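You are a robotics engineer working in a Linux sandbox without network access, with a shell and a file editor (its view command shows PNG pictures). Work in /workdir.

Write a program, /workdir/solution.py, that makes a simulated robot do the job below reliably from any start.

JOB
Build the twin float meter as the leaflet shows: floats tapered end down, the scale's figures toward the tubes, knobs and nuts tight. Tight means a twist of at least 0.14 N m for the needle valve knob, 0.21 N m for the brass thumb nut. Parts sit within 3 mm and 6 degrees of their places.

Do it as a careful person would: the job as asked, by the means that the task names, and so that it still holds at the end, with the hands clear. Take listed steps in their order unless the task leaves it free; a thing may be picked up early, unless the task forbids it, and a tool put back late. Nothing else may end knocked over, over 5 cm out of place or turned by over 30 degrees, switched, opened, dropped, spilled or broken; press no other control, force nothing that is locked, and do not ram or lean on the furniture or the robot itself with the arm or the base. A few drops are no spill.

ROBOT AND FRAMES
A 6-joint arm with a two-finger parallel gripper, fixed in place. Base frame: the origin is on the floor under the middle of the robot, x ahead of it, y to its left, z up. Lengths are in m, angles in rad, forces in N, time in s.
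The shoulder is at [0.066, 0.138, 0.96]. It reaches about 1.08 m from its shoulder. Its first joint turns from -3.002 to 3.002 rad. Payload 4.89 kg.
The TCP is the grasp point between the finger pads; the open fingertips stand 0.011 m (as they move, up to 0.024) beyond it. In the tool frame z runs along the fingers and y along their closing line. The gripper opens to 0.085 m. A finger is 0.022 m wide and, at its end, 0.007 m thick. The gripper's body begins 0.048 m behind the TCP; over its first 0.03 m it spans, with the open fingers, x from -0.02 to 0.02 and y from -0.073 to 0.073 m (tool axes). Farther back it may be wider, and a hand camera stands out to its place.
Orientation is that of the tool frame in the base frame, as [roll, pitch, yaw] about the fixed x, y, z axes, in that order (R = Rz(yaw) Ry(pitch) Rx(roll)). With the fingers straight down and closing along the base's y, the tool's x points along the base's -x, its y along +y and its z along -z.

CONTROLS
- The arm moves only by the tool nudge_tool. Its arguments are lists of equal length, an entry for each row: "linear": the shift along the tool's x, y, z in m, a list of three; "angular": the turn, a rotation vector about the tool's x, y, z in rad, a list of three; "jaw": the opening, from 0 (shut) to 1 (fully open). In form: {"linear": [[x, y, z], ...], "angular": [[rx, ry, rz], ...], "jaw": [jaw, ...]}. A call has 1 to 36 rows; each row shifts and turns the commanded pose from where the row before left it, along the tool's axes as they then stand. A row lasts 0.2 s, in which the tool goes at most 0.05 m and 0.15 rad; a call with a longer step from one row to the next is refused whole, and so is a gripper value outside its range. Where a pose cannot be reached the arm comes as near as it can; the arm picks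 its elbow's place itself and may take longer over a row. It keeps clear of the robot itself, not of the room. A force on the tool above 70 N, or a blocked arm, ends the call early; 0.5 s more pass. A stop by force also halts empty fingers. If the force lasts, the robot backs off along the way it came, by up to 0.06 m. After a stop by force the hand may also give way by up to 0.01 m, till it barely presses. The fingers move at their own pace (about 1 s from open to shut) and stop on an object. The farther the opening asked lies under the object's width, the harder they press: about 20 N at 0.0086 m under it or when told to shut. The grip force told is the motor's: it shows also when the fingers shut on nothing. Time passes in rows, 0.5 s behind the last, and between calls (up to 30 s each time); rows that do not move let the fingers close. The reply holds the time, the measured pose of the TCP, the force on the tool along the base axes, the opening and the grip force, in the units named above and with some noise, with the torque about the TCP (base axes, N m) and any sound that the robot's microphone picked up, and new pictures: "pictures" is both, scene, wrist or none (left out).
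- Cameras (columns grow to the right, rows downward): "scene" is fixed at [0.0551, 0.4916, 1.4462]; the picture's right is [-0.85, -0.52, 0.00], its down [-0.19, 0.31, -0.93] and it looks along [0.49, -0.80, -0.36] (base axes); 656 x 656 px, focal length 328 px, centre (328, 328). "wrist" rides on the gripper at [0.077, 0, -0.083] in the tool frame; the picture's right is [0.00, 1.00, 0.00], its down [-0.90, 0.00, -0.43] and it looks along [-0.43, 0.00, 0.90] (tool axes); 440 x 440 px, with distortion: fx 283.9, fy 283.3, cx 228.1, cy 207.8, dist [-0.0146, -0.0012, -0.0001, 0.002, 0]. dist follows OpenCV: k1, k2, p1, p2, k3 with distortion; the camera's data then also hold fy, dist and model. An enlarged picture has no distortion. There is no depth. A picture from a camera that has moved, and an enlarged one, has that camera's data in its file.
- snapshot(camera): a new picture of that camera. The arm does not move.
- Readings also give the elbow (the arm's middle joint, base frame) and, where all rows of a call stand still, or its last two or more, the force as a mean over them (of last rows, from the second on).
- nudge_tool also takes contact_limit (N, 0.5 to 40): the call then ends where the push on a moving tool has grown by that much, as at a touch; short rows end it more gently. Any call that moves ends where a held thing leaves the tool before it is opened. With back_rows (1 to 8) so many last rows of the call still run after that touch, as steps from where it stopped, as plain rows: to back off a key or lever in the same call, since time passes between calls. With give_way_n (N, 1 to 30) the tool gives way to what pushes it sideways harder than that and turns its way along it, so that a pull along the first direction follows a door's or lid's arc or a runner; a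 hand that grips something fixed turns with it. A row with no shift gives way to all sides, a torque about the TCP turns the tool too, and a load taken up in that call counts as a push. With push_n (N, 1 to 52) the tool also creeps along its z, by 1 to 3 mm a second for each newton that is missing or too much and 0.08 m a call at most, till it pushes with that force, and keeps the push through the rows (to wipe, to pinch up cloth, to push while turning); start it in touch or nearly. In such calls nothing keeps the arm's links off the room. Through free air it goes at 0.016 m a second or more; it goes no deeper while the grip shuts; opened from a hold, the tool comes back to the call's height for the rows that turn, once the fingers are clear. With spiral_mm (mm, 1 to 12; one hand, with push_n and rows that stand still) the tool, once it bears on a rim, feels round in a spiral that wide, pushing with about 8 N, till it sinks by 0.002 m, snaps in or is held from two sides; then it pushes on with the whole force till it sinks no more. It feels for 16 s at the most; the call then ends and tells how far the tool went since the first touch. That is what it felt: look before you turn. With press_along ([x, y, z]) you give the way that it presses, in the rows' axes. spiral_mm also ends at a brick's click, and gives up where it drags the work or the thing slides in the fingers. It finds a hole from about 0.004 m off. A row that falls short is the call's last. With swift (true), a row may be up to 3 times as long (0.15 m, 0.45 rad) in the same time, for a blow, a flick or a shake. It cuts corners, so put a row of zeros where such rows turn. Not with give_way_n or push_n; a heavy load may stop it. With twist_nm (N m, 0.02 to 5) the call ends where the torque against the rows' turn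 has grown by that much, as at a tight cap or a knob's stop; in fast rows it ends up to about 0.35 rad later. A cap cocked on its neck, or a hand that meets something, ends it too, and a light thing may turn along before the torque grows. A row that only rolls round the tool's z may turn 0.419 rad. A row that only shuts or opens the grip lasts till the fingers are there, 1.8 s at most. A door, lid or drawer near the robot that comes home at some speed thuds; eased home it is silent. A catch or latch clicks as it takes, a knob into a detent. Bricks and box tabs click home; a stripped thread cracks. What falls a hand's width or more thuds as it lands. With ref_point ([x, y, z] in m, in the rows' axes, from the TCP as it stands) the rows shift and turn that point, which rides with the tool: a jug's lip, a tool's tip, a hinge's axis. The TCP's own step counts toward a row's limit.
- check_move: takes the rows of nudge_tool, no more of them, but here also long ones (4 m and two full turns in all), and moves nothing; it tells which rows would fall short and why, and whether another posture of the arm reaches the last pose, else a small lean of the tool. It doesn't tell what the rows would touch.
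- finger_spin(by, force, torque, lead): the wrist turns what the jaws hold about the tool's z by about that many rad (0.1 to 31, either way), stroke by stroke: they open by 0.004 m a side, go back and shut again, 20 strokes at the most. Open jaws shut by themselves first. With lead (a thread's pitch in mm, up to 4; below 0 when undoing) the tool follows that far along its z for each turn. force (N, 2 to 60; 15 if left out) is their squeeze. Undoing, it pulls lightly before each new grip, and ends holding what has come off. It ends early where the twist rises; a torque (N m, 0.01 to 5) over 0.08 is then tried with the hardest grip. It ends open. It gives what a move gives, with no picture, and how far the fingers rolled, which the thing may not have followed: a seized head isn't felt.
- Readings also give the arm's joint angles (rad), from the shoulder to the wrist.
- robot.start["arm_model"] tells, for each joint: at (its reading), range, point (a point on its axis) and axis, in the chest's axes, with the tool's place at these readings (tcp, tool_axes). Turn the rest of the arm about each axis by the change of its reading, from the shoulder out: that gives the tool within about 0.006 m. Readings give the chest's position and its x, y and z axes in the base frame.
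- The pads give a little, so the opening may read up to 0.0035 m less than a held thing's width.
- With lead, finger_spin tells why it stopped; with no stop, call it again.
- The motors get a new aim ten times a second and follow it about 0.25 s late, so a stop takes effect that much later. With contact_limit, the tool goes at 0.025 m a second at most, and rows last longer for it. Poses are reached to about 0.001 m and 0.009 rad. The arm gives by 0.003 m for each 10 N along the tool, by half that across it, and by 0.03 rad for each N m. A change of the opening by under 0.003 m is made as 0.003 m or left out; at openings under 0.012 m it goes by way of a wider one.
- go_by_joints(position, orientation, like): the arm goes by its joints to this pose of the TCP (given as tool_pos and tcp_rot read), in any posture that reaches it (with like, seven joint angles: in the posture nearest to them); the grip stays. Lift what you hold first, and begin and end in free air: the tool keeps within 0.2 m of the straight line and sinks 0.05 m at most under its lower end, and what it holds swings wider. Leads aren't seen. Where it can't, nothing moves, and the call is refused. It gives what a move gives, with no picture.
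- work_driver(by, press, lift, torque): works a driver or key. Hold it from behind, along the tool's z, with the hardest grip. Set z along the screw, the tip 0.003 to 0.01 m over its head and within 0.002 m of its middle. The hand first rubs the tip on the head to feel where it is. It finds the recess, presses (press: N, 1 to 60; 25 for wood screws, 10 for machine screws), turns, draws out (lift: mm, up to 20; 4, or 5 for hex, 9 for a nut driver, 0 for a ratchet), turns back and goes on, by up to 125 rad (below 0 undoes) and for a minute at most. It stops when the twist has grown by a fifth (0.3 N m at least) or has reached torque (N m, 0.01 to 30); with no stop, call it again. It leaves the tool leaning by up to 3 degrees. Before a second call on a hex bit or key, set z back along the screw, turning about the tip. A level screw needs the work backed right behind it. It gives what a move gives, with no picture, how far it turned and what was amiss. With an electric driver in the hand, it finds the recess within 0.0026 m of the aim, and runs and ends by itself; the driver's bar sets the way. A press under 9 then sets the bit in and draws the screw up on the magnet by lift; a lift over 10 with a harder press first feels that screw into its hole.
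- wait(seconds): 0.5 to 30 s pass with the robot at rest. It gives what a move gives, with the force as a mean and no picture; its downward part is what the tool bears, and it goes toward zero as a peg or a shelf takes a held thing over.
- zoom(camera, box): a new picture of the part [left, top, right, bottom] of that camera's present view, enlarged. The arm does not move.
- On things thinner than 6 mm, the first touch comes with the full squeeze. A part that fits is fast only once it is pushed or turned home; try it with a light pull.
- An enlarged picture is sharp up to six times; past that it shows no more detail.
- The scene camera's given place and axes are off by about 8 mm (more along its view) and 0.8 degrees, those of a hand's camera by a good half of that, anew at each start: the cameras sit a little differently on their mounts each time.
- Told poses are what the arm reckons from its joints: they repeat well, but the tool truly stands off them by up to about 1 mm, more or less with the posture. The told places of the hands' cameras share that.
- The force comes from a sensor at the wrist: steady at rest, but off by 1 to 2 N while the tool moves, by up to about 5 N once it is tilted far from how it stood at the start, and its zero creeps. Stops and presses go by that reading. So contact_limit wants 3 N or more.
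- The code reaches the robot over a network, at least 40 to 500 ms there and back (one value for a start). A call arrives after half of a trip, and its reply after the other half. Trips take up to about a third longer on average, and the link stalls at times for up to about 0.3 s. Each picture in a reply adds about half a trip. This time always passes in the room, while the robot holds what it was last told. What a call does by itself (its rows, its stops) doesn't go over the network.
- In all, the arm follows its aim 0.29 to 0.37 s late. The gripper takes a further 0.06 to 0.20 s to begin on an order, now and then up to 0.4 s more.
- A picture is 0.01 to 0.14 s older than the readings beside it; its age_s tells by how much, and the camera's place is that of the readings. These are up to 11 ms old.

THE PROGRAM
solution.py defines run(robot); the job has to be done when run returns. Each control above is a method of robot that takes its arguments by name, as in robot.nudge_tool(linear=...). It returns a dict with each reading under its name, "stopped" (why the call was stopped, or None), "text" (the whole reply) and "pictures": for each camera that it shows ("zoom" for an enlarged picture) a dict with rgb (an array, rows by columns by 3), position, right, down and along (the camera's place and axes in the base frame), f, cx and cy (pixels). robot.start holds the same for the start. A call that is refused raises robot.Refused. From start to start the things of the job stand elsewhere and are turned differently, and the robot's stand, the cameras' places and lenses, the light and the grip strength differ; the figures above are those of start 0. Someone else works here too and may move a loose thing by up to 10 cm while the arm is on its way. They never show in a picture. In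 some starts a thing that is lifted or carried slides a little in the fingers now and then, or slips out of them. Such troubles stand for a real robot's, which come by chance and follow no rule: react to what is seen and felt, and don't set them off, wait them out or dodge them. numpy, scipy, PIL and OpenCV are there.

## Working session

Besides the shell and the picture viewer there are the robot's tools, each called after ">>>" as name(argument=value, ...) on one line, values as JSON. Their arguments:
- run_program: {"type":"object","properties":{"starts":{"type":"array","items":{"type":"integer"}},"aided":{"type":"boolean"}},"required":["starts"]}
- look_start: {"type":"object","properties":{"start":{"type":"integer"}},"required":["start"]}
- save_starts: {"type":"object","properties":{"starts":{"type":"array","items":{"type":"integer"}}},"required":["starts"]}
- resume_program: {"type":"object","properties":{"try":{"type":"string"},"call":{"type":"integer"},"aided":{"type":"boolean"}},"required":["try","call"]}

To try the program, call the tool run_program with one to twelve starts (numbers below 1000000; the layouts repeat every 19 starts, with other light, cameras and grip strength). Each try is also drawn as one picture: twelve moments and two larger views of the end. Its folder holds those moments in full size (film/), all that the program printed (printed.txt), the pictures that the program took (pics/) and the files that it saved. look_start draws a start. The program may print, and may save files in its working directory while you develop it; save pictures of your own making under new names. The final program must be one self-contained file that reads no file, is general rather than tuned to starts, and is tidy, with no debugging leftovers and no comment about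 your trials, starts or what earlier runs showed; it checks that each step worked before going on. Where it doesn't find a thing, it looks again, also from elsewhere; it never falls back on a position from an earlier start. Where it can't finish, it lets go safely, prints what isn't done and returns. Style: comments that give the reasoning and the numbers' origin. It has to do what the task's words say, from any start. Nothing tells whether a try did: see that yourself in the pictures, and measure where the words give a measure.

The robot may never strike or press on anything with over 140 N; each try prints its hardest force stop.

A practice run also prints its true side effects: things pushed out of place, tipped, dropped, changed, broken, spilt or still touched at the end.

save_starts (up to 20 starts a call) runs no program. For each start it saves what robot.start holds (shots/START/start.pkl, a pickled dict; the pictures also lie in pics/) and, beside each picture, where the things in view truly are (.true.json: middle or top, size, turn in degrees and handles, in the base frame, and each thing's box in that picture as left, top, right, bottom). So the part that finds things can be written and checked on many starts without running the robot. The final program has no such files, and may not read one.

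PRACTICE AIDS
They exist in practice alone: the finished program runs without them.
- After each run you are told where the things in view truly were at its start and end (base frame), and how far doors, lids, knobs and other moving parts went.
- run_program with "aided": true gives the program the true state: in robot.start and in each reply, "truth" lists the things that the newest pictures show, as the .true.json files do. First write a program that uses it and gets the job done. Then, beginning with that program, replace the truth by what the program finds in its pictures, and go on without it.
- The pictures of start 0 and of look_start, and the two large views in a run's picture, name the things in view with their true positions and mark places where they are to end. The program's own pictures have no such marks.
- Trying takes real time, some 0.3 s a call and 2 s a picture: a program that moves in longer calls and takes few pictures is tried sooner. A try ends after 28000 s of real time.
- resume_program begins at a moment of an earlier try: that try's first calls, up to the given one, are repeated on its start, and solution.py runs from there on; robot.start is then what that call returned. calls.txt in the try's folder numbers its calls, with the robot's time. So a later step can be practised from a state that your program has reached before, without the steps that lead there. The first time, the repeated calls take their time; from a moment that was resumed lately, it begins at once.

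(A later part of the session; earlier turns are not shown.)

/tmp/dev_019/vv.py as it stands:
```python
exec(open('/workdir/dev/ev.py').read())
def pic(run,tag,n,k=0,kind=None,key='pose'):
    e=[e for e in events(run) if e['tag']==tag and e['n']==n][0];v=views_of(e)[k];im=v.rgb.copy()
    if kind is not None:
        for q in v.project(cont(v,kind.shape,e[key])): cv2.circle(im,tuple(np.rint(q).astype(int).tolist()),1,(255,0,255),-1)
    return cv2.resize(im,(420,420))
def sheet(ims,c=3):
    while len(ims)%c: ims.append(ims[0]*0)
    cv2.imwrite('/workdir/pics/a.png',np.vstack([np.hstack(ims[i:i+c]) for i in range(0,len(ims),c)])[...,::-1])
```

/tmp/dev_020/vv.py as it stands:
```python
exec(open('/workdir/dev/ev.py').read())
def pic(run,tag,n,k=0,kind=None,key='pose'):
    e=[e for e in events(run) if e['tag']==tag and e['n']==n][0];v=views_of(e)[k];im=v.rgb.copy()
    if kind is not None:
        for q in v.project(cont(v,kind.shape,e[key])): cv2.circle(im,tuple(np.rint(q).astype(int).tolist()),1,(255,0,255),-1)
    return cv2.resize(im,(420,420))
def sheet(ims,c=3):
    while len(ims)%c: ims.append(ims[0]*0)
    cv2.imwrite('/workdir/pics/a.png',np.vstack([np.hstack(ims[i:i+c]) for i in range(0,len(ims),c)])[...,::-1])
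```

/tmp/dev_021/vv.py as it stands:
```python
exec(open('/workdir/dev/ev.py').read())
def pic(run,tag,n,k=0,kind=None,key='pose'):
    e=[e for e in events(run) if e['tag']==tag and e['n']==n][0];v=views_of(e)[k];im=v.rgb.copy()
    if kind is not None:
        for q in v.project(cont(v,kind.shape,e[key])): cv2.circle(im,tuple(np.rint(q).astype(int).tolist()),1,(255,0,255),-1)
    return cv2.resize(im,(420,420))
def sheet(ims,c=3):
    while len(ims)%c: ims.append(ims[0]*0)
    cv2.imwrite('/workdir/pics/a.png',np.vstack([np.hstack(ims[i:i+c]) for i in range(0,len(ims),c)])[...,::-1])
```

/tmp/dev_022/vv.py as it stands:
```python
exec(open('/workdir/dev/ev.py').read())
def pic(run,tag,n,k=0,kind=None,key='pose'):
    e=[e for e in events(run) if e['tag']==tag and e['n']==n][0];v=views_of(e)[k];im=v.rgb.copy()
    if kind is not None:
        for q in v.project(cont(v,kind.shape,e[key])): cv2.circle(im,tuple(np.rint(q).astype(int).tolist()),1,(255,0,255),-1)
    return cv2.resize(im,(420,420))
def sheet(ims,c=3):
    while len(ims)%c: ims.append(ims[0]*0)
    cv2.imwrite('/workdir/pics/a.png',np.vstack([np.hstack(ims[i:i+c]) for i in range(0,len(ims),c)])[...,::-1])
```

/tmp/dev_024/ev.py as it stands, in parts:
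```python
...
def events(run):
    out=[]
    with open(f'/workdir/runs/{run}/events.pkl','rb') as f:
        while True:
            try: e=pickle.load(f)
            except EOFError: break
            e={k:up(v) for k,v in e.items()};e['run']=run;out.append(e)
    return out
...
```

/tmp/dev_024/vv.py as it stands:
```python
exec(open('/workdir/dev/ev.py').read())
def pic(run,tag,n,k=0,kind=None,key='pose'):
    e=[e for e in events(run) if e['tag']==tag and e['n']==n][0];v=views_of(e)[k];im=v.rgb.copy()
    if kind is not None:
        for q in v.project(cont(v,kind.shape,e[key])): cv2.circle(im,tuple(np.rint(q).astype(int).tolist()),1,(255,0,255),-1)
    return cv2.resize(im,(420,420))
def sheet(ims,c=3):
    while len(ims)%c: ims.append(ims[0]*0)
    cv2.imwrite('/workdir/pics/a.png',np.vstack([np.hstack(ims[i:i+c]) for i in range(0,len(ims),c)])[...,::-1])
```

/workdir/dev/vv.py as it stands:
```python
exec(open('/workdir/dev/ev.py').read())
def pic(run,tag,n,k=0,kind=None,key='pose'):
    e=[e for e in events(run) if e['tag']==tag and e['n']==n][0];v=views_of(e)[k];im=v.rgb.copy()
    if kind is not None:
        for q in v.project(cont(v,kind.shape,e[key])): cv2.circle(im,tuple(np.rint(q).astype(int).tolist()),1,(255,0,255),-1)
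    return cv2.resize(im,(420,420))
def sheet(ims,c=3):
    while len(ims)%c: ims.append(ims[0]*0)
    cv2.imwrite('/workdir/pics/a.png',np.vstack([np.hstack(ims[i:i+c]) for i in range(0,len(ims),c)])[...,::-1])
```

```bash
cd /workdir; cat dev/p85_hands.py
```

```text
# ------------------------------------------------------------------ handling

TOUCH = 4.0  # N: a light touch that is still well above the sensor's noise in motion
HOVER = 10 * MM
LEVEL_HAND = 1.1  # rad off the vertical, beyond which the camera tells little of where the base stands

# Where to try again (mm) when a part meets the rim. Round holes have about 1.3 mm of play and
# chamfer; a slot has 0.3 mm and no chamfer, but only the way across it matters at first.
ROUND_TRIES = [np.zeros(3)] + [1.8 * MM * heading(np.radians(a)) for a in (0, 180, 60, 240, 120, 300)]
SLOT_TRIES = [np.zeros(3)] + [s * y * MM * EY
                              for y in (0.45, 0.9, 0.2, 1.35, 0.7, *np.arange(1.8, 4.6, 0.45)) for s in (1, -1)]


class Hands:
    """Takes parts up and puts them into seats, by sight and then by feel."""

    def __init__(self, world, finder):
        self.world, self.arm, self.finder, self.eyes = world, world.arm, finder, finder.eyes
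        self.sag = 0.0  # how much lower the held part is felt to hang than it looks

    def holds(self, part):
        # The pads give, so the opening reads up to 3.5 mm under the width.
        return -3.5 * MM < self.arm.gap - part.kind.width < 2 * MM

    def check_hold(self):
        if not self.holds(self.world.held):
            raise Trouble("it slipped out of the fingers")

    def stopovers(self, part):
        """Where a part may be put down to be taken anew: upright if possible, else lying, else as it is."""
        kind, spot = part.kind, self.finder.free_spot(part)
        holders = [holder for holder in self.world.holders if kind.plate and kind in holder.kinds
                   and all(other.distance(holder.pose((0, 0, 0.05))) > 3 * MM for other in self.world.standing(part))]
        seats = [Seat([kind], holder.local @ level_pose((0, 0, 0), yaw), holder.carrier, holder.depth / MM)
                 for holder in holders for yaw in (0, np.pi)]
        level = turn(self.finder.bench.yaw * EZ)
        ways = [] if kind.plate else [level]
        if kind.turned:
            ways += [level @ turn(yaw * EZ) @ turn(np.pi / 2 * EX) for yaw in np.radians((90, 270, 0, 180))]
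        if kind.plate:
            face_up = turn(-np.sign(-part.pose.R[2, 1] or 1) * np.pi / 2 * EX)
            ways += [level @ turn(yaw * EZ) @ face_up for yaw in np.radians((90, 270, 0, 180))]
        else:
            ways.append(part.pose.R)
        poses = [rest(self.world, kind, Pose(spot - R @ kind.shape.middle, R)) for R in ways]
        return seats + [Seat([kind], pose) for pose in poses]

    def advance(self, part, seat):
        """Takes a part to its seat or, if no good grip suits both ends, a stage nearer. True if it is in."""
        stopovers = self.stopovers(part)
        # Only those help that are better than where it is.
        useful = list(itertools.takewhile(lambda s: np.linalg.norm(s.pose.p - part.pose.p) > 0.03
                                          or angle(s.pose.axis, part.pose.axis) > 0.4, stopovers))
        # A move that costs 6 has a weak grip and passes within a millimetre or two of several things.
        for goal, limit in [(seat, 6)] + [(stopover, np.inf) for stopover in useful] + [(seat, np.inf)]:
            move = plan_move(self.world, part, goal.pose, limit)
            if move.take is not None:
                break
        else:
            self.shove(part)
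            return False
        say("plan", "seat" if goal is seat else stopovers.index(goal), round(move.cost, 2), "grip", mm(move.grip.tool.p), round(np.degrees(angle(move.grip.tool.axis, -EZ))), "slant", round(np.degrees(angle(move.take.pose.axis, -EZ))))  #D
        if goal.carrier is self.world.base and angle(move.grip.tool.axis, -EZ) > LEVEL_HAND - 0.2:
            self.finder.find_base()
        self.pick(part, move)
        for goal in [goal] + stopovers:
            with contextlib.suppress(NoWay):
                self.deliver(goal)
                return goal is seat
        raise Trouble("there is no room to put it down")

    def shove(self, part):
        """Pushes a part that can't be taken where it is toward more room, too lightly to drag the base along."""
        stroke = plan_shove(self.world, part, self.finder.margin)
        if stroke is None:
            raise NoWay("there is no room to take it")
        start, end = stroke
        self.world.travel(start.shifted(STANDOFF * EZ), 0)
        self.reach_down(start)
        self.arm.line(end, 0.003, contact_limit=TOUCH + 1)
        say("shove", mm(self.finder.bench.R.T @ (end.p - start.p)), mm(self.arm.pose.p - end.p), self.arm.force.round(1))  #D
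        part.pose = part.pose.shifted(self.arm.pose.p - start.p)
        self.arm.rise(STANDOFF)

    def reach_down(self, goal):
        """Lowers the open fingers round a part. The force reading wavers while the tool moves, so
        only a second stop at the same height counts as a touch."""
        arm = self.arm
        arm.follow([goal.shifted(STANDOFF * EZ)], rest=0)
        for _ in range(4):
            before = arm.pose.p[2]
            if arm.line(goal, 0.005, contact_limit=TOUCH + 1):
                return
            say("reach stop", mm(arm.pose.p - goal.p), arm.force.round(1))  #D
            if before - arm.pose.p[2] < 0.7 * MM:
                break
        if arm.pose.p[2] - goal.p[2] > 2 * MM:
            raise Trouble("the fingers met something on the way down")
        arm.rise(MM)

    def touch_down(self, take, width):
        """Feels for the floor beside a lying plate, and rises only by the reach that the fingers gain as they shut."""
        gain = (fingertip(self.arm.gap) - fingertip(width)) * take.axis[2]
        free = self.arm.line(take.shifted(-(gain + 3 * MM) * EZ), 0.001, contact_limit=TOUCH)
        say("touch down", free, mm(self.arm.pose.p - take.p), mm(gain), self.arm.force.round(1))  #D
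        self.arm.line(take if free else self.arm.aim.shifted(gain * EZ), 0.002)

    def pick(self, part, move):
        world, arm, kind = self.world, self.arm, part.kind
        part.pose = move.start
        world.travel(move.take.pose.shifted(STANDOFF * EZ), move.take.gap)
        view = self.eyes.zoom(part.middle, kind.shape.size + 0.025)
        seen = Finding(Evidence([view], world.standing(part)), [view], kind, part.pose,
                       (0, 0, 1e3, 1e4, 1e4, 1e4 * kind.turned), 4)
        say("hover", show(seen, self.finder.bench), mm(seen.middle - part.middle))  #D
        keep("hover", world, views=[view], part=part.name, pose=part.pose)  #D
        # In the hand's shadow the colours may fail; then the edges are enough.
        shows = seen.quality > 0.6 * SURE[kind.paint] or seen.support > 0.35
        if not shows or np.linalg.norm(seen.middle - part.middle) > 5 * MM:
            raise Trouble("it isn't where it was seen")
        take, part.pose = seen.pose @ part.pose.inverse() @ move.take.pose, seen.pose
        world.failed.append(take)
        self.reach_down(take)
        if kind.plate and abs(part.pose.R[2, 1]) > 0.85:
            self.touch_down(take, kind.width)
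        arm.set_gap(0)
        say("shut", mm(arm.gap), arm.reply["grip_force"], arm.force)  #D
        if not self.holds(part):
            shut = arm.gap
            arm.set_gap(max(move.take.gap, shut + 4 * MM))
            raise Trouble(f"the fingers shut to {shut / MM:.0f} mm")
        # The pads have pushed the part to their middle and set it square between them.
        tool = part.pose.inverse() @ arm.pose
        closing = unit(tool.R[:, 1] * [1, 1, 0]) if kind.turned else np.round(tool.R[:, 1])
        tool = tool.turned(swing(tool.R[:, 1], closing), tool.p)
        world.held, world.in_hand, self.sag = part, tool.shifted(-closing * (closing @ tool.p)).inverse(), 0.0
        arm.rise(STANDOFF)
        self.check_hold()
        world.failed.clear()
        if not kind.plate:
            self.look_in_hand()

    def look_in_hand(self):
        """Corrects the held part's pose in the fingers. False if it has slid noticeably."""
        world, part, tool = self.world, self.world.held, self.arm.pose
        self.check_hold()
        shape, was = part.shape, tool @ world.in_hand
        view = self.eyes.zoom(was(shape.middle), shape.size + 0.012)
        others = [(thing.shape, thing.pose) for thing in world.standing() if thing.distance(was(shape.middle)) < 0.1]

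        def refit(sinking, lean=None):
            pose = was.shifted(-sinking * EZ)
            if lean is None:
                return Fit([view], shape, pose, (2, 2, 1.5, 1, 1, 0.8, 0.6), (1, 0.2, 8, 60, 40, 20),
                           others, axes=tool.R)
            return Fit([view], shape, pose.turned(lean * tool.R[:, 1], tool.p), (4, 3, 2, 2, 1.5, 1, 1, 0.8, 0.6),
                       (0, 0.2, 0, 20, 0, 10), others, 6, tool.R)

        # One picture tells little of depth and tilt, so the simplest account gets a lead:
        # it sits as gripped, or it has sunk straight down, or it has also swung between the pads.
        fit, slide = refit(0), min(np.ptp(part.kind.band), 25 * MM)
        sinkings = np.arange(0, slide, 2 * MM) if fit.support < WELL_SEEN else [0]
        leans = np.arange(-0.3, 0.31, 0.06) if shape.size > 0.1 else (0, -0.12, 0.12, -0.3, 0.3)
        accounts = ([(0.14, fit)] + [(0.1, refit(sinking)) for sinking in sinkings[1:]]
                    + [(0, refit(sinking, lean)) for sinking in sinkings[::3] for lean in leans])
        _, best = max(accounts, key=lambda a: a[0] + a[1].support * min(a[1].points / max(0.8 * fit.points, 1), 1)
                      - 0.003 * np.linalg.norm(a[1].pose.p - was.p) / MM)
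        say("inhand", round(fit.support, 2), fit.points, round(best.support, 2), best is fit, mm(tool.local(best.pose.p) - world.in_hand.p), np.degrees(turn_vector(best.pose.R @ was.R.T) @ tool.R).round(1), "gap", mm(self.arm.gap))  #D
        keep("inhand", world, views=[view], part=part.name, pose=was, fit=best.pose)  #D
        part.pose, world.in_hand = best.pose, tool.inverse() @ best.pose
        return apart(part.kind, best.pose, was) < 2.5 * MM

    def deliver(self, seat):
        """Brings the held part into a seat, and lets go only once it is in."""
        world, arm, part = self.world, self.arm, self.world.held
        slotted = part.kind.plate and seat.depth > 0
        keeps_face = np.array([True, False]) if part.kind is SCALE else True
        for _ in range(5):
            # On the bare bench the fingertips may touch first; the part then drops the last bit.
            place = seat.pose.shifted(2 * MM * EZ) if seat.depth == 0 else seat.pose
            stance = best_stance(world, Grip(part.kind, world.in_hand.inverse()), place, world.obstacles(), keeps_face)
            if stance.pose is None:
                raise NoWay("there is no room for the hand")
            hover = stance.pose.shifted((seat.depth + HOVER + max(self.sag, 0)) * EZ)
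            # Before the lines of a slot a plate's edges are easily mistaken, so it is looked at elsewhere.
            world.travel(self.over_bench(hover) if slotted else hover)
            if not self.look_in_hand():
                self.sag = 0.0
                continue
            if slotted:
                world.travel(hover)
            if seat.carrier is world.base and angle(hover.axis, -EZ) < LEVEL_HAND:
                before, seen = seat.pose, self.finder.check_base()
                if not seen:
                    self.finder.find_base()
                if np.linalg.norm(seat.pose.p - before.p) > 3 * MM:
                    continue
                if not seen:
                    world.travel(hover)
            home = self.homing(seat.pose.shifted(self.sag * EZ))
            if self.slot_in(home, seat) if slotted else self.feel_in(home, seat.depth, ROUND_TRIES):
                if part.kind in THREADS and seat.carrier is world.base:
                    self.start_thread(seat.pose.p)
                part.pose = arm.pose @ world.in_hand
                arm.set_gap(stance.gap)
                world.held = None
                arm.rise(STANDOFF)
                return
        raise Trouble("it doesn't go into its place")

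    def over_bench(self, pose):
        """The tool's pose shifted to where the held part hangs low over the bare bench, if there is room."""
        world = self.world
        shift = self.finder.free_spot(world.held) - (pose @ world.in_hand).p
        poses = (pose.shifted(shift + height * EZ) for height in np.arange(0.025, 0.2, 0.025))
        return next((p for p in poses if world.clearance(p, world.moving_balls(), world.obstacles()) > 10 * MM), pose)

    def homing(self, goal):
        """The tool's pose, nearest to its present one, at which the held part is at a goal."""
        now = self.arm.aim @ self.world.in_hand
        if self.world.held.kind.turned:
            R = turn(swing(now.axis, goal.axis)) @ now.R
        else:
            R = max(goal.R, goal.R @ turn(np.pi * EZ), key=lambda R: np.trace(R @ now.R.T))
        return Pose(goal.p, R) @ self.world.in_hand.inverse()

    def lower(self, height, force=TOUCH):
        """Lowers the held part till it rests, or the TCP is at a height. After each stop the arm
        starts anew from where it is, so it follows a chamfer."""
        arm = self.arm
        for _ in range(8):
            before = arm.pose.p[2]
            free = arm.line(arm.aim.shifted((height - arm.aim.p[2]) * EZ), 0.002, contact_limit=force)
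            say("  lower", free, mm(arm.pose.p[2] - height), arm.force.round(1), arm.torque.round(2), mm(arm.pose.p - arm.aim.p))  #D
            self.check_hold()
            if free or before - arm.pose.p[2] < 0.7 * MM:
                return

    def feel_in(self, home, depth, tries, beyond=3 * MM):
        """Lowers the part at places round the tool's pose `home`, till it sinks below the rim."""
        arm = self.arm
        for offset in tries:
            if arm.line(home.shifted(offset + (depth + 4 * MM) * EZ), 0.01, rest=1, contact_limit=2 * TOUCH):
                self.lower(home.p[2] - beyond)
            if arm.pose.p[2] - home.p[2] > depth + 2.5 * MM:
                # It touches above the rim, so it has slid in the fingers.
                say("touch above the rim", mm(arm.pose.p[2] - home.p[2]))  #D
                self.sag += arm.pose.p[2] - home.p[2] - depth
                arm.rise(HOVER)
                break
            if 3 * MM < arm.pose.p[2] - home.p[2] < depth - 8 * MM:
                # It is in, but binds on a long way down, as the head does on the rods.
                self.lower(home.p[2] - beyond, 2 * TOUCH)
            say("feel", mm(offset), "above", mm(self.arm.pose.p[2] - home.p[2]), "off", mm((self.arm.pose @ self.world.in_hand).p - (home @ self.world.in_hand).p))  #D
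            if arm.pose.p[2] - home.p[2] < max(depth / 2, depth - 8 * MM, 3 * MM):
                return True
            arm.rise(home.p[2] + depth + 4 * MM - arm.aim.p[2])
        return False

    def slot_in(self, home, seat):
        """Feeds a plate in by one corner, draws that to the slot's end, and rights the plate about it.

        So only the way across the slot has to be found; its walls then turn the plate square.
        """
        arm, slot, dip, inset = self.arm, seat.pose, 6 * MM, 3 * MM
        along, lift = slot.R[:, 0], seat.depth - dip
        corner = slot((40 * MM, 0, lift))
        tip = 0.11 * slot.R[:, 1]  # this keeps the other corner 2.8 mm above the rim
        tipped = home.shifted(lift * EZ).turned(tip, corner).shifted(-inset * along)
        if not self.feel_in(tipped, dip, [slot.R @ offset for offset in SLOT_TRIES], beyond=0):
            return False
        if seat.carrier is not self.world.base:
            # A holder's slot has play enough along its length.
            arm.line(arm.aim.shifted(inset * along), 0.001)
        elif arm.line(arm.aim.shifted(3 * inset * along), 0.001, contact_limit=TOUCH - 1):
            # No end was met, so the corner is still above the rim.
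            say("no slot end")  #D
            self.sag -= dip
            arm.rise(seat.depth)
            return False
        corner = (arm.aim @ tipped.inverse())(corner - inset * along)
        say("slot end", bool(arm.stopped), mm(slot.local(corner)), arm.force.round(1))  #D
        start = arm.aim
        arm.follow([start.turned(-t * tip, corner) for t in np.arange(1, 9) / 8], contact_limit=2 * TOUCH)
        say("righted", bool(arm.stopped), arm.force.round(1), arm.torque.round(2), mm(slot.local((arm.pose @ self.world.in_hand).p)))  #D
        self.lower(home.p[2] - 6 * MM)
        say("slot above", mm(arm.pose.p[2] - home.p[2]))  #D
        if -4 * MM < arm.pose.p[2] - home.p[2] < seat.depth / 2:
            return True
        arm.rise(seat.depth)
        return False

    def start_thread(self, centre):
        """A first bit of a turn makes the thread catch, so that the part can't topple when it is let go."""
        world, arm = self.world, self.arm
        balls, obstacles = swept_balls(round(world.held.kind.width / MM) + 11, round(arm.gap / MM)), world.obstacles()
        poses = (arm.aim.turned(-a * EZ, centre) for a in np.arange(0.08, 0.5, 0.08))
        arm.follow(list(itertools.takewhile(lambda pose: world.clearance(pose, balls, obstacles) > 2 * MM, poses)))
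        world.held.turning = 0.0
        say("start thread", arm.force.round(1), arm.torque.round(2))  #D

    def recover(self, part):
        """After a trouble, leaves the hand empty and clear. Gives the place where the part was last seen."""
        world, arm = self.world, self.arm
        if world.held is part and self.holds(part):
            arm.rise(STANDOFF)
            for stopover in self.stopovers(part):
                if world.held is part and self.holds(part):
                    with contextlib.suppress(Trouble):
                        self.deliver(stopover)
        if world.held is part:
            part.pose = arm.pose @ world.in_hand
            if self.holds(part):
                with contextlib.suppress(Trouble):
                    self.lower(world.bench_height)
                arm.set_gap(arm.gap + 6 * MM)
            world.held = None
        arm.rise(STANDOFF)
        return np.r_[part.middle[:2], min(part.middle[2], world.floor(part.middle) + part.shape.size / 3)]
```

```bash
cd /workdir; cat dev/p60_grips.py
```

```text
# --------------------------------------------------------------------- grips

class Grip:
    """How the tool sits on a part (`tool`, in the part's frame), but for its azimuth round the axis."""

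    def __init__(self, kind, tool):
        self.kind, self.tool = kind, tool
        self.turns = azimuth_turns(kind)
        # The pads are 22 mm wide and 38 mm long; a margin of 1 mm allows for a miss.
        x, _, z = tool.local(np.outer(np.arange(*kind.band, 0.5 * MM) + 0.25 * MM, EZ)).T
        depth = fingertip(kind.width) - z
        on_pad = (np.abs(x) < 10 * MM) & (depth > 0) & (depth < 36 * MM)
        self.bearing = 0.5 * MM * on_pad.sum()
        self.cost = np.inf
        if on_pad.any():
            # A good grip bears on a good length of the part, well within the pads' edges.
            ample = min(0.75 * np.ptp(kind.band), max(0.28 * kind.band[1], 10 * MM))
            inside = np.minimum(11 * MM - np.abs(x), depth)[on_pad].max()
            self.cost = (3 * max(1 - self.bearing / ample, 0) ** 2 + 3 * max(1 - inside / (7 * MM), 0) ** 2
                         + 0.4 * (x[on_pad].mean() / (8 * MM)) ** 2 + 0.1 * angle(tool.axis, -EZ))
            # Held low down, a plate leaves the hand little room over a slot.
            self.cost += kind.plate * max(85 * MM - tool.p[2], 0) / (40 * MM)

    def clear_of_palm(self):
        balls = gripper_balls(round(self.kind.width / MM))
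        body = balls[balls[:, 3] > MM]
        return (self.kind.shape.solids[0].distance(self.tool(body[:, :3])) > body[:, 3]).all()

    def spread(self, balls, part_pose):
        """Where balls that ride with the tool are, for each azimuth."""
        centres = self.tool(balls[:, :3]) @ (part_pose.R @ self.turns).transpose(0, 2, 1) + part_pose.p
        return np.dstack([centres, np.tile(balls[:, 3], (len(self.turns), 1))])

    def slants(self, part_pose):
        """How far the tool leans off the vertical, for each azimuth."""
        return np.arccos(np.clip(-(self.turns @ self.tool.axis) @ part_pose.R[2], -1, 1))


@functools.lru_cache(None)
def azimuth_turns(kind):
    return np.array([turn((azimuth - kind.azimuths[0]) * EZ) for azimuth in kind.azimuths])


@functools.lru_cache(None)
def grips_of(kind):
    """All grips that bear on 4 mm of the part or more. The fingers close square to its axis, and
    lean about that closing line; a spot near the part's top lies some depth behind their tips."""
    top = max(kind.band.mean(), kind.band[1] - 14 * MM)
    spots = [(top, lean) for lean in range(-170, 181, 10)]
    if kind.plate:
        # A plate that lies may have its top in a corner.
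        spots += [(height * MM, s * lean) for height in (70, 50, 25) for lean in range(60, 121, 10) for s in (-1, 1)]
    grips = []
    for height, lean in spots:
        R = turn(kind.azimuths[0] * EZ) @ np.diag([1, -1, -1]) @ turn(np.radians(lean) * EY)
        for depth, aside in itertools.product((-2, -0.5, 0.4, 1, 2.5, 4, 5.5, 7, 9, 13), (0, -4, 4, -7, 7)):
            grips.append(Grip(kind, Pose(height * EZ - R @ [aside * MM, 0, fingertip(kind.width) - depth * MM], R)))
    return [grip for grip in grips if grip.bearing >= 4 * MM]


@functools.lru_cache(None)
def swept_balls(open_mm, shut_mm):
    """The open hand, and its pads where they end up: they reach farther as they close."""
    shut = gripper_balls(shut_mm)
    return np.r_[gripper_balls(open_mm), shut[shut[:, 3] == 0][::3]]


class Stance:
    """The tool at a part, with the opening that the fingers have while they are off it."""

    def __init__(self, cost=np.inf, pose=None, gap=None):
        self.cost, self.pose, self.gap = cost, pose, gap


STANDOFF = 40 * MM
STEEPEST = 1.75  # the tool leans at most a little beyond the level


def best_stance(world, grip, part_pose, obstacles, allowed=True, limit=np.inf):
    """The cheapest way to have a grip on a part at a pose, if one costs less than the limit."""
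    best, linkage = Stance(limit), world.arm.linkage
    width, slants = round(grip.kind.width / MM), grip.slants(part_pose)
    for room, price in ((11, 0.0), (6, 0.5)):
        gap = min(width + room, 85)
        balls = swept_balls(gap, width)
        fixed = np.where(allowed & (slants < STEEPEST), price + 2 * slants ** 2, np.inf)
        if fixed.min() >= best.cost:
            break
        # A few of the balls give a bound that rules out most azimuths quickly.
        bounds = fixed + obstacles.crowding(grip.spread(balls[::11], part_pose))
        for k in np.argsort(bounds):
            if bounds[k] >= best.cost:
                break
            pose = part_pose @ Pose(R=grip.turns[k]) @ grip.tool
            posture = linkage.solve(pose)
            if posture is None or linkage.solve(pose.shifted(STANDOFF * EZ)) is None:
                continue
            # With the last joint near its middle, the camera is on the robot's side.
            strain = 0.06 * posture[0][5] ** 2
            strain += 1.5 * sum(np.linalg.norm(pose.p - other.p) < 0.02 and np.trace(pose.R.T @ other.R) > 2.8
                                for other in world.failed)
            if bounds[k] + strain < best.cost:
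                cost = fixed[k] + strain + obstacles.crowding(np.r_[placed(balls, pose), posture[1]])
                if cost < best.cost:
                    best = Stance(cost, pose, gap * MM)
    return best if best.pose is not None else Stance()


class Move:
    """A way to take a part from where it is to a goal: the stance for taking it, and the cost of it all."""

    def __init__(self, cost=np.inf, start=None, take=None, grip=None):
        self.cost, self.start, self.take, self.grip = cost, start, take, grip


def plan_move(world, part, goal, limit=np.inf):
    """The cheapest move of a part to a pose, if one costs less than the limit."""
    kind, obstacles, best = part.kind, world.obstacles(part), Move()
    tips = np.array([(x, s * (kind.width / 2 + y), fingertip(kind.width), 0)
                     for x in (-11 * MM, 0, 11 * MM) for y in (0, 10 * MM) for s in (-1, 1)])
    starts = [part.pose] + [part.pose.turned(np.pi * part.pose.R[:, 0], part.middle)] * kind.mirrored
    # The scale keeps its face to the front: then the hand's azimuth is the same at both ends.
    choices = np.eye(2, dtype=bool) if kind is SCALE else [True]
    for start in sorted(starts, key=lambda pose: angle(pose.axis, goal.axis)):
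        grips = [g for g in grips_of(kind) if max(g.slants(start).min(), g.slants(goal).min()) < STEEPEST
                 and g.cost + 2 * g.slants(start).min() ** 2 + 2 * g.slants(goal).min() ** 2 < limit]
        if not grips:
            continue
        # The fingertips alone tell what each grip costs at the least, so few have to be tried in full.
        taking, leaving = ((2 * np.array([g.slants(pose) for g in grips]) ** 2
                            + obstacles.crowding(np.array([g.spread(tips, pose) for g in grips]))).min(1)
                           for pose in (start, goal))
        bounds = taking + leaving + [g.cost for g in grips]
        for k in np.argsort(bounds):
            grip = grips[k]
            if bounds[k] >= limit:
                break
            for allowed in choices if grip.clear_of_palm else ():
                take = best_stance(world, grip, start, obstacles, allowed, limit - grip.cost - leaving[k])
                if take.pose is not None:
                    leave = best_stance(world, grip, goal, obstacles, allowed, limit - grip.cost - take.cost)
                    if leave.pose is not None:
                        best = Move(grip.cost + take.cost + leave.cost, start, take, grip)
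                        limit = 0.9 * best.cost - 0.05
    return best


def plan_shove(world, part, margin):
    """The tool's poses before and after the push with the shut fingertips that frees a part best, or None."""
    others, itself, hand = world.obstacles(part), Obstacles([part], 0), gripper_balls(0)
    cells = part.pose(part.balls()[:, :3])
    points = np.r_[part.pose(part.kind.hull), cells[part.distance(cells) < 0]]
    low, high = points[:, 2].min(), points[:, 2].max()

    def gaps(shift):
        return others.gaps(np.c_[points + shift + 1.5 * MM * EZ, np.zeros(len(points))])

    def slides(shift):
        # A round part may roll on, so it is never pushed toward an edge nearby.
        return gaps(shift).min() > -MM and margin(part.middle + shift) > min(margin(part.middle), 0.1)

    shifts = []
    for azimuth in ROUND[::2]:
        shifts += list(itertools.takewhile(slides, np.outer(np.arange(5, 46, 5) * MM, heading(azimuth))))[2::3]
    axes = [-EZ] + [turn(0.5 * heading(azimuth)) @ -EZ for azimuth in ROUND[::6]]
    heights = low + 1.5 * MM, (low + high) / 2
    for shift in sorted(shifts, key=lambda shift: np.exp(-gaps(shift) / (10 * MM)).sum()):
        # The shut fingers reach 7 to 13 mm to each side.
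        way = unit(shift)
        in_line = points[np.abs((points - part.middle) @ np.cross(EZ, way)) < 14 * MM]
        behind = part.middle - (((part.middle - in_line) @ way).max() + 15 * MM) * way
        for axis, height, roll in itertools.product(axes, heights, (0, 0.8, -0.8, 1.6, -1.6)):
            start = world.arm.linkage.rolled(behind - fingertip(0) * axis, axis, roll)
            start = start.shifted((height - start(hand[:, :3])[:, 2].min()) * EZ)
            poses = [start.shifted(t * (shift + 5 * MM * way)) for t in np.linspace(0, 1, 8)]
            if itself.clearance(placed(hand, start)) > MM and all(world.clearance(p, hand, others) > MM for p in poses):
                return start, poses[-1]
    return None
```

```bash
cd /workdir; cat > /tmp/a.py <<'E'
exec(open('/workdir/dev/vv.py').read())
ev=events('024_start1021')
for e in ev:
    if 385<=e['n']<=870: print(e['n'],e['tag'],e.get('part'),end=' | ')
E
python3 /tmp/a.py; echo; sed -n 405,425p runs/024_start1021/calls.txt | cut -c1-200; ls runs/024_start1021/pics | grep -E '^(4[0-9][0-9])_.*png' | tr '\n' ' '
```

```text
385 check narrow float stop | 389 hover scale plate | 400 inspect None | 404 inspect None | 406 base None | 408 hover scale plate | 416 inhand scale plate | 427 inhand scale plate | 442 inhand scale plate | 457 inhand scale plate | 467 inspect None | 469 base None | 471 hover scale plate | 479 inhand scale plate | 490 inhand scale plate | 505 inhand scale plate | 515 inspect None | 517 base None | 519 hover scale plate | 527 inhand scale plate | 550 inhand scale plate | 560 inspect None | 562 base None | 564 hover scale plate | 573 inhand scale plate | 583 inspect None | 585 base None | 587 hover scale plate | 595 inhand scale plate | 610 inhand scale plate | 630 inspect None | 634 inspect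 None | 636 hover scale plate | 645 inhand scale plate | 648 inhand scale plate | 658 inspect None | 660 base None | 662 hover scale plate | 671 inhand scale plate | 681 inspect None | 683 base None | 685 hover scale plate | 693 inhand scale plate | 704 inhand scale plate | 735 inhand scale plate | 751 inhand scale plate | 761 inspect None | 763 base None | 765 hover scale plate | 773 inhand scale plate | 790 inspect None | 792 hover scale plate | 798 inhand scale plate | 801 base None | 814 check scale plate | 816 hover splash guard | 823 inhand splash guard | 826 base None | 833 inhand splash guard | 836 base None | 845 check splash guard | 849 hover head block | 854 inhand head block | 858 inhand head block | 859 base None | 864 check head block | 867 base None | 
405 1202.5 s nudge_tool
406 1202.6 s zoom
407 1209.1 s nudge_tool
408 1209.2 s zoom
409 1210.6 s nudge_tool
410 1213.6 s nudge_tool
411 1215.7 s nudge_tool
412 1217.1 s nudge_tool
413 1219.4 s nudge_tool
414 1221.7 s nudge_tool
415 1229.1 s nudge_tool
416 1229.3 s zoom
417 1233.0 s nudge_tool
418 1239.2 s nudge_tool
419 1240.6 s nudge_tool
420 1243.0 s nudge_tool
421 1245.0 s nudge_tool
422 1247.9 s nudge_tool
423 1249.2 s nudge_tool
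424 1250.8 s nudge_tool
425 1253.9 s nudge_tool
402_zoom.png 405_zoom.png 406_zoom.png 412_zoom.png 416_zoom.png 421_zoom.png 425_zoom.png 426_zoom.png 432_zoom.png 436_zoom.png 445_zoom.png 447_zoom.png 449_zoom.png 451_zoom.png 454_zoom.png 456_zoom.png 464_zoom.png 475_zoom.png 491_zoom.png 
```

```bash
cd /workdir; cat dev/p50_world.py; cat dev/p40_arm.py
```

```text
# ------------------------------------------------------- what stands where

class Trouble(Exception):
    """A step didn't work; the message says what was seen or felt."""


class NoWay(Trouble):
    """The arm can't get there; nothing has moved."""


class NotSeen(Trouble):
    """A part that was felt to go into its place doesn't show there."""


class Thing:
    def __init__(self, name, shape, pose=None, coats=()):
        self.name, self.shape, self.pose, self.coats = name, shape, pose, coats

    @property
    def middle(self):
        return self.pose(self.shape.middle)

    def distance(self, points):
        return np.min([solid.distance(self.pose.local(points)) for solid in self.shape.solids], 0)

    def balls(self):
        """Balls that cover the thing, in its own frame."""
        size = self.shape.high - self.shape.low
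        counts = np.ceil(size / (8 * MM)).astype(int)
        cells = (np.indices(counts).reshape(3, -1).T + 0.5) / counts
        return np.c_[self.shape.low + cells * size, np.full(len(cells), 4 * MM)]


class Part(Thing):
    def __init__(self, kind, pose=None):
        super().__init__(kind.name, kind.shape, pose, [Coat(None, kind.hull)])
        self.kind = kind
        self.on_base = None  # once it is mounted: its pose in the base's frame
        self.turning = 0.0  # how far it has been screwed in


class Seat:
    """A pose for parts of some kinds, on a carrier or in the room, and how far (mm) below its rim that is."""

    def __init__(self, kinds, local, carrier=None, depth=0):
        self.kinds, self.local, self.carrier, self.depth = kinds, local, carrier, depth * MM

    @property
    def pose(self):
        return self.local if self.carrier is None else self.carrier.pose @ self.local


def at_mm(x, y, z):
    return Pose(np.array([x, y, z]) * MM)


def placed(balls, pose):
    return np.c_[pose(balls[:, :3]), balls[:, 3]]


class Obstacles:
    """The solids of some things, as they stand now, and the bench's top."""
    FAR = 25 * MM

    def __init__(self, things, bench_height):
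        self.bench_height = bench_height
        self.solids = [(solid, thing.pose) for thing in things for solid in thing.shape.solids]
        corners = np.array([pose(box_corners(solid)) for solid, pose in self.solids]).reshape(-1, 8, 3)
        self.low, self.high = corners.min(1) - self.FAR, corners.max(1) + self.FAR

    def gaps(self, balls):
        """The least gap of a set of balls (or of each of several sets) to each solid nearby."""
        x, y, z, radius = np.moveaxis(balls, -1, 0)
        gaps = [(z - radius).min(-1) - self.bench_height]
        low, high = np.array([[c.min(), c.max()] for c in (x, y, z)]).T
        for k in np.flatnonzero(((self.low < high) & (self.high > low)).all(1)):
            (x0, y0, _), (x1, y1, z1) = self.low[k], self.high[k]
            near = (z < z1) & (x > x0) & (x < x1) & (y > y0) & (y < y1)
            if near.any():
                solid, pose = self.solids[k]
                gap = np.full(near.shape, self.FAR)
                gap[near] = solid.distance(pose.local(balls[near][:, :3])) - radius[near]
                gaps.append(gap.min(-1))
        return np.array(gaps)

    def clearance(self, balls):
        return self.gaps(balls).min(0)

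    def tops(self, points):
        """How high the things reach that stand under or over some points."""
        tops = np.full(len(points), self.bench_height)
        for (solid, pose), low, high in zip(self.solids, self.low, self.high):
            inside = solid.distance(pose.local(points * [1, 1, 0] + (low + high) / 2 * EZ)) <= 0
            tops[inside] = np.maximum(tops[inside], high[2] - self.FAR)
        return tops

    def crowding(self, balls):
        """A cost for passing near things: about 1 for each at 1 mm, and no way at all under that."""
        gaps = self.gaps(balls)
        return np.where(gaps.min(0) < 0.8 * MM, np.inf, np.exp((MM - np.maximum(gaps, 0)) / (3 * MM)).sum(0))


class World:
    """All that is known of the bench, and the arm that moves over it."""

    def __init__(self, robot):
        self.robot, self.arm = robot, Arm(robot)
        self.bench_height = BENCH_HEIGHT
        self.base = Thing("meter base", BASE, None, BASE_COATS)
        self.things, self.parts, self.holders = [], [], []
        self.held, self.in_hand = None, None
        self.attitude = np.eye(3)  # in which the present part was last seen
        self.failed = []  # poses of the tool at which the present part couldn't be taken

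    def standing(self, *but):
        return [t for t in [self.base] + self.things + self.parts
                if t.pose is not None and t is not self.held and t not in but]

    def move_base(self, pose):
        self.base.pose = pose
        for part in self.parts:
            if part.on_base is not None:
                part.pose = pose @ part.on_base

    def obstacles(self, *but):
        return Obstacles(self.standing(*but), self.bench_height)

    def floor(self, point):
        """The height of the broad, level surface at or under a point."""
        tops = [thing.pose.p[2] + solid.high[2] for thing in self.standing() if thing.shape.opaque
                for solid in thing.shape.solids if isinstance(solid, Box) and min((solid.high - solid.low)[:2]) > 0.1
                and solid.distance(np.r_[thing.pose.local(point)[:2], solid.high[2]]) <= 0]
        return max([self.bench_height] + [top for top in tops if top < point[2] + 3 * MM])

    def moving_balls(self):
        balls = gripper_balls(round(self.arm.gap / MM))
        return balls if self.held is None else np.r_[balls, placed(self.held.balls(), self.in_hand)]

    def clearance(self, pose, balls, obstacles):
        """Of the hand and the arm at a pose of the tool; below zero also where it is out of reach."""
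        posture = self.arm.linkage.solve(pose)
        return -1.0 if posture is None else obstacles.clearance(np.r_[placed(balls, pose), posture[1]])

    def climb(self, pose, height, balls):
        """Corner poses from a pose up to a height. Near the mast the arm swings away from it. Where the
        reach ends, the hand leans toward the robot about its lowest point, and then is drawn toward it."""
        linkage = self.arm.linkage
        line = [pose.shifted(up * EZ) for up in np.linspace(0, max(height - pose.p[2], 0), 25)]
        straight = next((p for p in line[::-1] if linkage.solve(p) is not None), pose)
        top, inward = line[-1], unit((linkage.root - pose.p) * [1, 1, 0])
        away = max(linkage.MAST[1]) + 0.05 - linkage.wrist(top.p, top.axis)[1]
        if away > 0:
            top = top.turned(away * EZ, linkage.root)
        foot = min(top(balls[::5, :3]), key=lambda point: point[2])
        for k in range(24):
            if linkage.solve(top) is not None:
                break
            moved = top.turned(0.05 * np.cross(EZ, inward), foot) if k < 6 else top.shifted(0.015 * inward)
            top = linkage.rolled(moved.p, moved.axis, linkage.roll(top))
        return [pose, straight, top]

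    def route(self, goal, balls):
        """Corner poses of the lowest clear way to the goal: those up and across, and those down again.

        Nothing on the bench overhangs, so straight up and down are clear wherever their ends are.
        """
        start, way = self.arm.aim, self.arm.linkage.way
        obstacles = self.obstacles()
        for height in np.arange(min(start.p[2], goal.p[2]), max(start.p[2], goal.p[2]) + 0.3, 0.025):
            up, down = self.climb(start, height, balls), self.climb(goal, height, balls)
            legs = [(up[2], down[2], 15 * MM)] + [(a, b, np.clip(self.clearance(a, balls, obstacles) / 2, 0, 15 * MM))
                                                  for _, a, b in (up, down) if a is not b]
            if all(self.clearance(pose, balls, obstacles) > room
                   for a, b, room in legs for pose in way(a, b, 0.02, 0.12) + [a] * (a is up[2])):
                return up + down[2:], down[::-1]
        raise NoWay("no clear way for the arm")

    def travel(self, goal, gap=None):
        """Goes to a pose by a clear way; on top of it the fingers take on a new opening, if one is given."""
        if self.held is not None:
            # The part may have slid in the fingers, so it comes down slowly and stops at a touch.
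            across, down = self.route(goal, self.moving_balls())
            self.pass_through(across)
            self.pass_through(down, contact_limit=8)
        elif gap is None or abs(gap - self.arm.gap) < 1.5 * MM:
            across, down = self.route(goal, self.moving_balls())
            self.pass_through(across + down[1:])
        else:
            across, down = self.route(goal, np.r_[self.moving_balls(), gripper_balls(round(gap / MM))])
            self.pass_through(across)
            self.arm.set_gap(gap)
            self.pass_through(down)

    def withdraw(self, height):
        """Lifts the hand till its lowest point is a height above the bench."""
        pose, balls = self.arm.aim, self.moving_balls()
        lift = self.bench_height + height - pose(balls[:, :3])[:, 2].min()
        if lift > 0:
            with contextlib.suppress(NoWay):
                self.travel(self.climb(pose, pose.p[2] + lift, balls)[-1])

    def pass_through(self, corners, **options):
        poses = []
        for a, b in zip(corners, corners[1:]):
            if np.linalg.norm(b.p - a.p) > 0.1 * MM or not np.allclose(a.R, b.R, atol=1e-3):
                # The arm follows late and cuts corners, so it stands a row at each.
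                poses += self.arm.linkage.way(a, b, 0.04, 0.14) + [b]
        if poses and not self.arm.follow(poses, rest=1, **options):
            raise Trouble(f"the arm was stopped on its way: {self.arm.stopped}")


# ------------------------------------------------------------------- the arm

FULL_GAP = 85 * MM
STILL = np.zeros(3)


def fingertip(gap):
    """How far the fingertips stand beyond the TCP: the fingers swing on links of 57.5 mm."""
    return float(np.sqrt(57.5 ** 2 - (gap / MM / 2 - 5.5) ** 2) - 33) * MM


def shell(outline, half_width, spacing):
    """Points all over a slab whose (y, z) outline is given; it reaches half_width(z) to each side."""
    outline = np.array(outline, np.float32)
    rim = np.concatenate([np.linspace(a, b, int(np.linalg.norm(b - a) / spacing) + 1, endpoint=False)
                          for a, b in zip(outline, np.roll(outline, -1, 0))])
    low, high = outline.min(0), outline.max(0)
    face = [(y, z) for y in np.arange(low[0], high[0], spacing) for z in np.arange(low[1], high[1], spacing)
            if cv2.pointPolygonTest(outline, (float(y), float(z)), True) > spacing / 2]
    points = [(s * half_width(z), y, z) for y, z in face for s in (-1, 1)]
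    for y, z in rim:
        points += [(x, y, z) for x in np.linspace(-half_width(z), half_width(z), int(2 * half_width(z) / spacing) + 2)]
    return np.array(points)


@functools.lru_cache(None)
def gripper_balls(gap_mm):
    """The hand's surface as small balls (x, y, z, radius) in the tool frame, at an opening.

    The sizes come from the task's figures and from pictures of the hand. Where the balls lie
    far apart, or the sizes are less sure, their radius makes up for it.
    """
    face, tip = gap_mm / 2, fingertip(gap_mm * MM) / MM
    knuckle = np.interp(gap_mm, (0, 40, 85), (63, 69, 72)), np.interp(gap_mm, (0, 40, 85), (-66, -77, -90))
    finger = [
        (shell([(face, tip), (face + 7, tip), (face + 7, tip - 38), (face, tip - 38)], lambda z: 11, 2.5), 0.0),
        (shell([(face + 7, tip - 7), (face + 13, tip - 7), (face + 28, tip - 40), (face + 7, tip - 40)],
               lambda z: 7.5, 3.5), 0.5),
        (shell([(face, tip - 40), (face + 28, tip - 40), (face + 35, tip - 53), knuckle,
                (45, -104), (0, -104), (0, -48)], lambda z: np.interp(z, (-70, -40, -30), (19.5, 18, 13.5)), 6), 1.5)]
    pieces = [(points * [1, s, 1], radius) for points, radius in finger for s in (-1, 1)]
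    pieces.append((np.concatenate([circle(0, 0, z, 35, 28).points / MM for z in range(-180, -90, 10)]), 4.0))
    for near, far, low, high, half in ((66, 96, -119, -88, 20), (35, 66, -119, -92, 14), (-55, -32, -123, -87, 16)):
        block = shell([(near, low), (far, low), (far, high), (near, high)], lambda z, half=half: half, 6)
        pieces.append((block[:, [1, 0, 2]], 2.0))
    return np.concatenate([np.c_[points, np.full(len(points), radius)] for points, radius in pieces]) * MM


class Linkage:
    """The arm's joints: after the first, three parallel axes, then an offset wrist."""
    STRETCH = 0.25  # the least bend of the elbow that is used: a straight arm can't follow a line
    RESERVE = 0.08  # of each joint's range
    FOLD = 2.5  # of the fifth joint: from 2.6 rad on the camera may meet the forearm
    # How far the first joint can turn, by the shoulder's angle, before the forearm meets the pedestal's mast.
    MAST = (-0.1, 0.2, 0.5, 0.8), (-1.8, -1.86, -1.86, -1.92)

    def __init__(self, start):
        model = start["arm_model"]
        point, axis = np.array(model["point"]), np.array(model["axis"])
        self.root = start["chest position"] + point[0]
        self.upper, self.fore = (np.linalg.norm(np.cross(point[b] - point[a], axis[1])) for a, b in ((1, 3), (3, 4)))
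        self.side = (point[5] - point[0]) @ axis[1]
        self.offset = abs((point[6] - point[5]) @ axis[5])
        self.hand = (model["tcp"] - point[5]) @ axis[6]
        self.low, self.high = np.delete(model["range"], 2, 0).T + [[self.RESERVE], [-self.RESERVE]]
        self.low[2], self.high[4] = self.STRETCH, self.FOLD

    def wrist(self, position, z):
        """The wrist's middle, the first joint's angle, the parallel axes and the wrist's offset."""
        middle = position - self.hand * z
        out = middle - self.root
        azimuth = np.arctan2(out[1], out[0]) - np.arcsin(min(self.side / np.hypot(*out[:2]), 1))
        across = heading(azimuth + np.pi / 2)
        return middle, azimuth, across, unit(np.cross(z, across))

    def roll(self, pose):
        ahead = self.wrist(pose.p, pose.axis)[3]
        return float(np.arctan2(ahead @ pose.R[:, 1], -ahead @ pose.R[:, 0]))

    def rolled(self, position, z, roll):
        x = turn(z * roll) @ -self.wrist(position, z)[3]
        return Pose(position, np.c_[x, np.cross(z, x), z])

    def solve(self, pose):
        """The joint angles for a pose and balls round the forearm and wrist, or None out of reach."""
        middle, azimuth, across, ahead = self.wrist(pose.p, pose.axis)
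        corner, forward = middle - self.offset * ahead, heading(azimuth)
        far, high = (corner - self.root) @ forward, corner[2] - self.root[2]
        bend = (far ** 2 + high ** 2 - self.upper ** 2 - self.fore ** 2) / (2 * self.upper * self.fore)
        elbow = np.arccos(np.clip(bend, -1, 1))
        shoulder = np.arctan2(far, high) - np.arctan2(self.fore * np.sin(elbow), self.upper + self.fore * np.cos(elbow))
        angles = np.array([azimuth, shoulder, elbow, shoulder + elbow + np.arctan2(ahead[2], ahead @ forward),
                           angle(pose.axis, across), self.roll(pose)])
        if (angles < self.low).any() or (angles > self.high).any() or azimuth < np.interp(shoulder, *self.MAST):
            return None
        # Low down and this near, the wrist would meet the pedestal.
        if far < 0.29 and high < -0.04:
            return None
        joint = self.root + self.upper * (np.sin(shoulder) * forward + np.cos(shoulder) * EZ)
        chain = [joint, corner - self.side * across, corner, middle - 0.02 * pose.axis, middle + 0.06 * pose.axis]
        centres = np.concatenate([np.linspace(a, b, 6) for a, b in zip(chain, chain[1:])])
        return angles, np.c_[centres, np.full(len(centres), 0.052)]

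    def way(self, a, b, stride, swerve):
        """Poses after a up to b, on a straight line; the last joint keeps within its range."""
        tilt, rolls = swing(a.axis, b.axis), (self.roll(a), self.roll(b))
        count = int(max(np.linalg.norm(b.p - a.p) / stride,
                        (np.linalg.norm(tilt) + abs(rolls[1] - rolls[0])) / swerve)) + 1
        return [self.rolled(a.p + t * (b.p - a.p), turn(t * tilt) @ a.axis, rolls[0] + t * (rolls[1] - rolls[0]))
                for t in np.arange(1, count + 1) / count]


class Arm:
    """Moves the tool, and keeps the latest readings.

    Rows count from the commanded pose, which isn't told; `aim` keeps track of it. Each move ends
    about 0.25 mm off it, so to plan from the measured pose would double that error.
    """
    ROWS = 36

    def __init__(self, robot):
        self.robot, self.linkage = robot, Linkage(robot.start)
        self.note(robot.start)
        self.aim, self.opening = self.pose, self.gap

    def note(self, reply):
        self.pose = Pose(reply["tool_pos"], Rotation.from_euler("xyz", reply["tcp_rot"]).as_matrix())
        self.force, self.torque = np.array(reply["wrist_force"]), np.array(reply["ft_torque"])
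        self.gap, self.stopped = reply["finger_gap"], reply["stopped"]
        self.reply = reply  #D

    def send(self, rows, **options):
        """Runs rows of (shift, spin, opening), given in the tool's axes. False if it was stopped."""
        for first in range(0, len(rows), self.ROWS):
            shifts, spins, openings = (np.array(column, float) for column in zip(*rows[first:first + self.ROWS]))
            self.note(self.robot.nudge_tool(linear=shifts.tolist(), angular=spins.tolist(),
                                            jaw=np.clip(openings / FULL_GAP, 0, 1).tolist(), **options))
            self.opening = openings[-1]
            for shift, spin in zip(shifts, spins):
                self.aim = self.aim @ Pose(shift, turn(spin))
            off = self.pose.p - self.aim.p, turn_vector(self.pose.R @ self.aim.R.T)
            if not self.stopped and (np.linalg.norm(off[0]) > 6 * MM or np.linalg.norm(off[1]) > 0.06):
                self.stopped = "it fell short of its aim"
                say("SHORT", mm(off[0]), off[1].round(2), self.reply["text"][:300])  #D
            if self.stopped:
                self.aim = self.pose
                return False
            if np.linalg.norm(self.force) < 2.5:
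                self.aim = Pose(self.aim.p + off[0] / 4, turn(off[1] / 4) @ self.aim.R)
        return True

    def follow(self, poses, rest=2, **options):
        """Runs through the poses, a row each, then stands for some rows. False if it was stopped."""
        rows = []
        for a, b in zip([self.aim] + poses, poses):
            shift, spin = b.p - a.p, turn_vector(a.R.T @ b.R)
            # A row takes 0.05 m and 0.15 rad at most.
            count = int(max(np.linalg.norm(shift) / 0.049, np.linalg.norm(spin) / 0.149)) + 1
            rows += [(shift / count @ a.R @ turn(spin * k / count), spin / count, self.opening) for k in range(count)]
        return self.send(rows + [(STILL, STILL, self.opening)] * rest, **options)

    def line(self, goal, stride=0.02, **options):
        """A straight, short move, at a stride (m) a row."""
        start, spin = self.aim, turn_vector(goal.R @ self.aim.R.T)
        count = int(max(np.linalg.norm(goal.p - start.p) / stride, np.linalg.norm(spin) / 0.1)) + 1
        return self.follow([Pose(start.p + t * (goal.p - start.p), turn(t * spin) @ start.R)
                            for t in np.arange(1, count + 1) / count], **options)

    def rise(self, by):
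        return self.line(self.aim.shifted(by * EZ), 0.01)

    def settle(self):
        """Takes up the aim anew once the arm is at rest: after a stop in a quick row it swings on."""
        self.follow([])
        self.aim = self.pose

    def set_gap(self, gap):
        self.opening = gap
        self.follow([])
```

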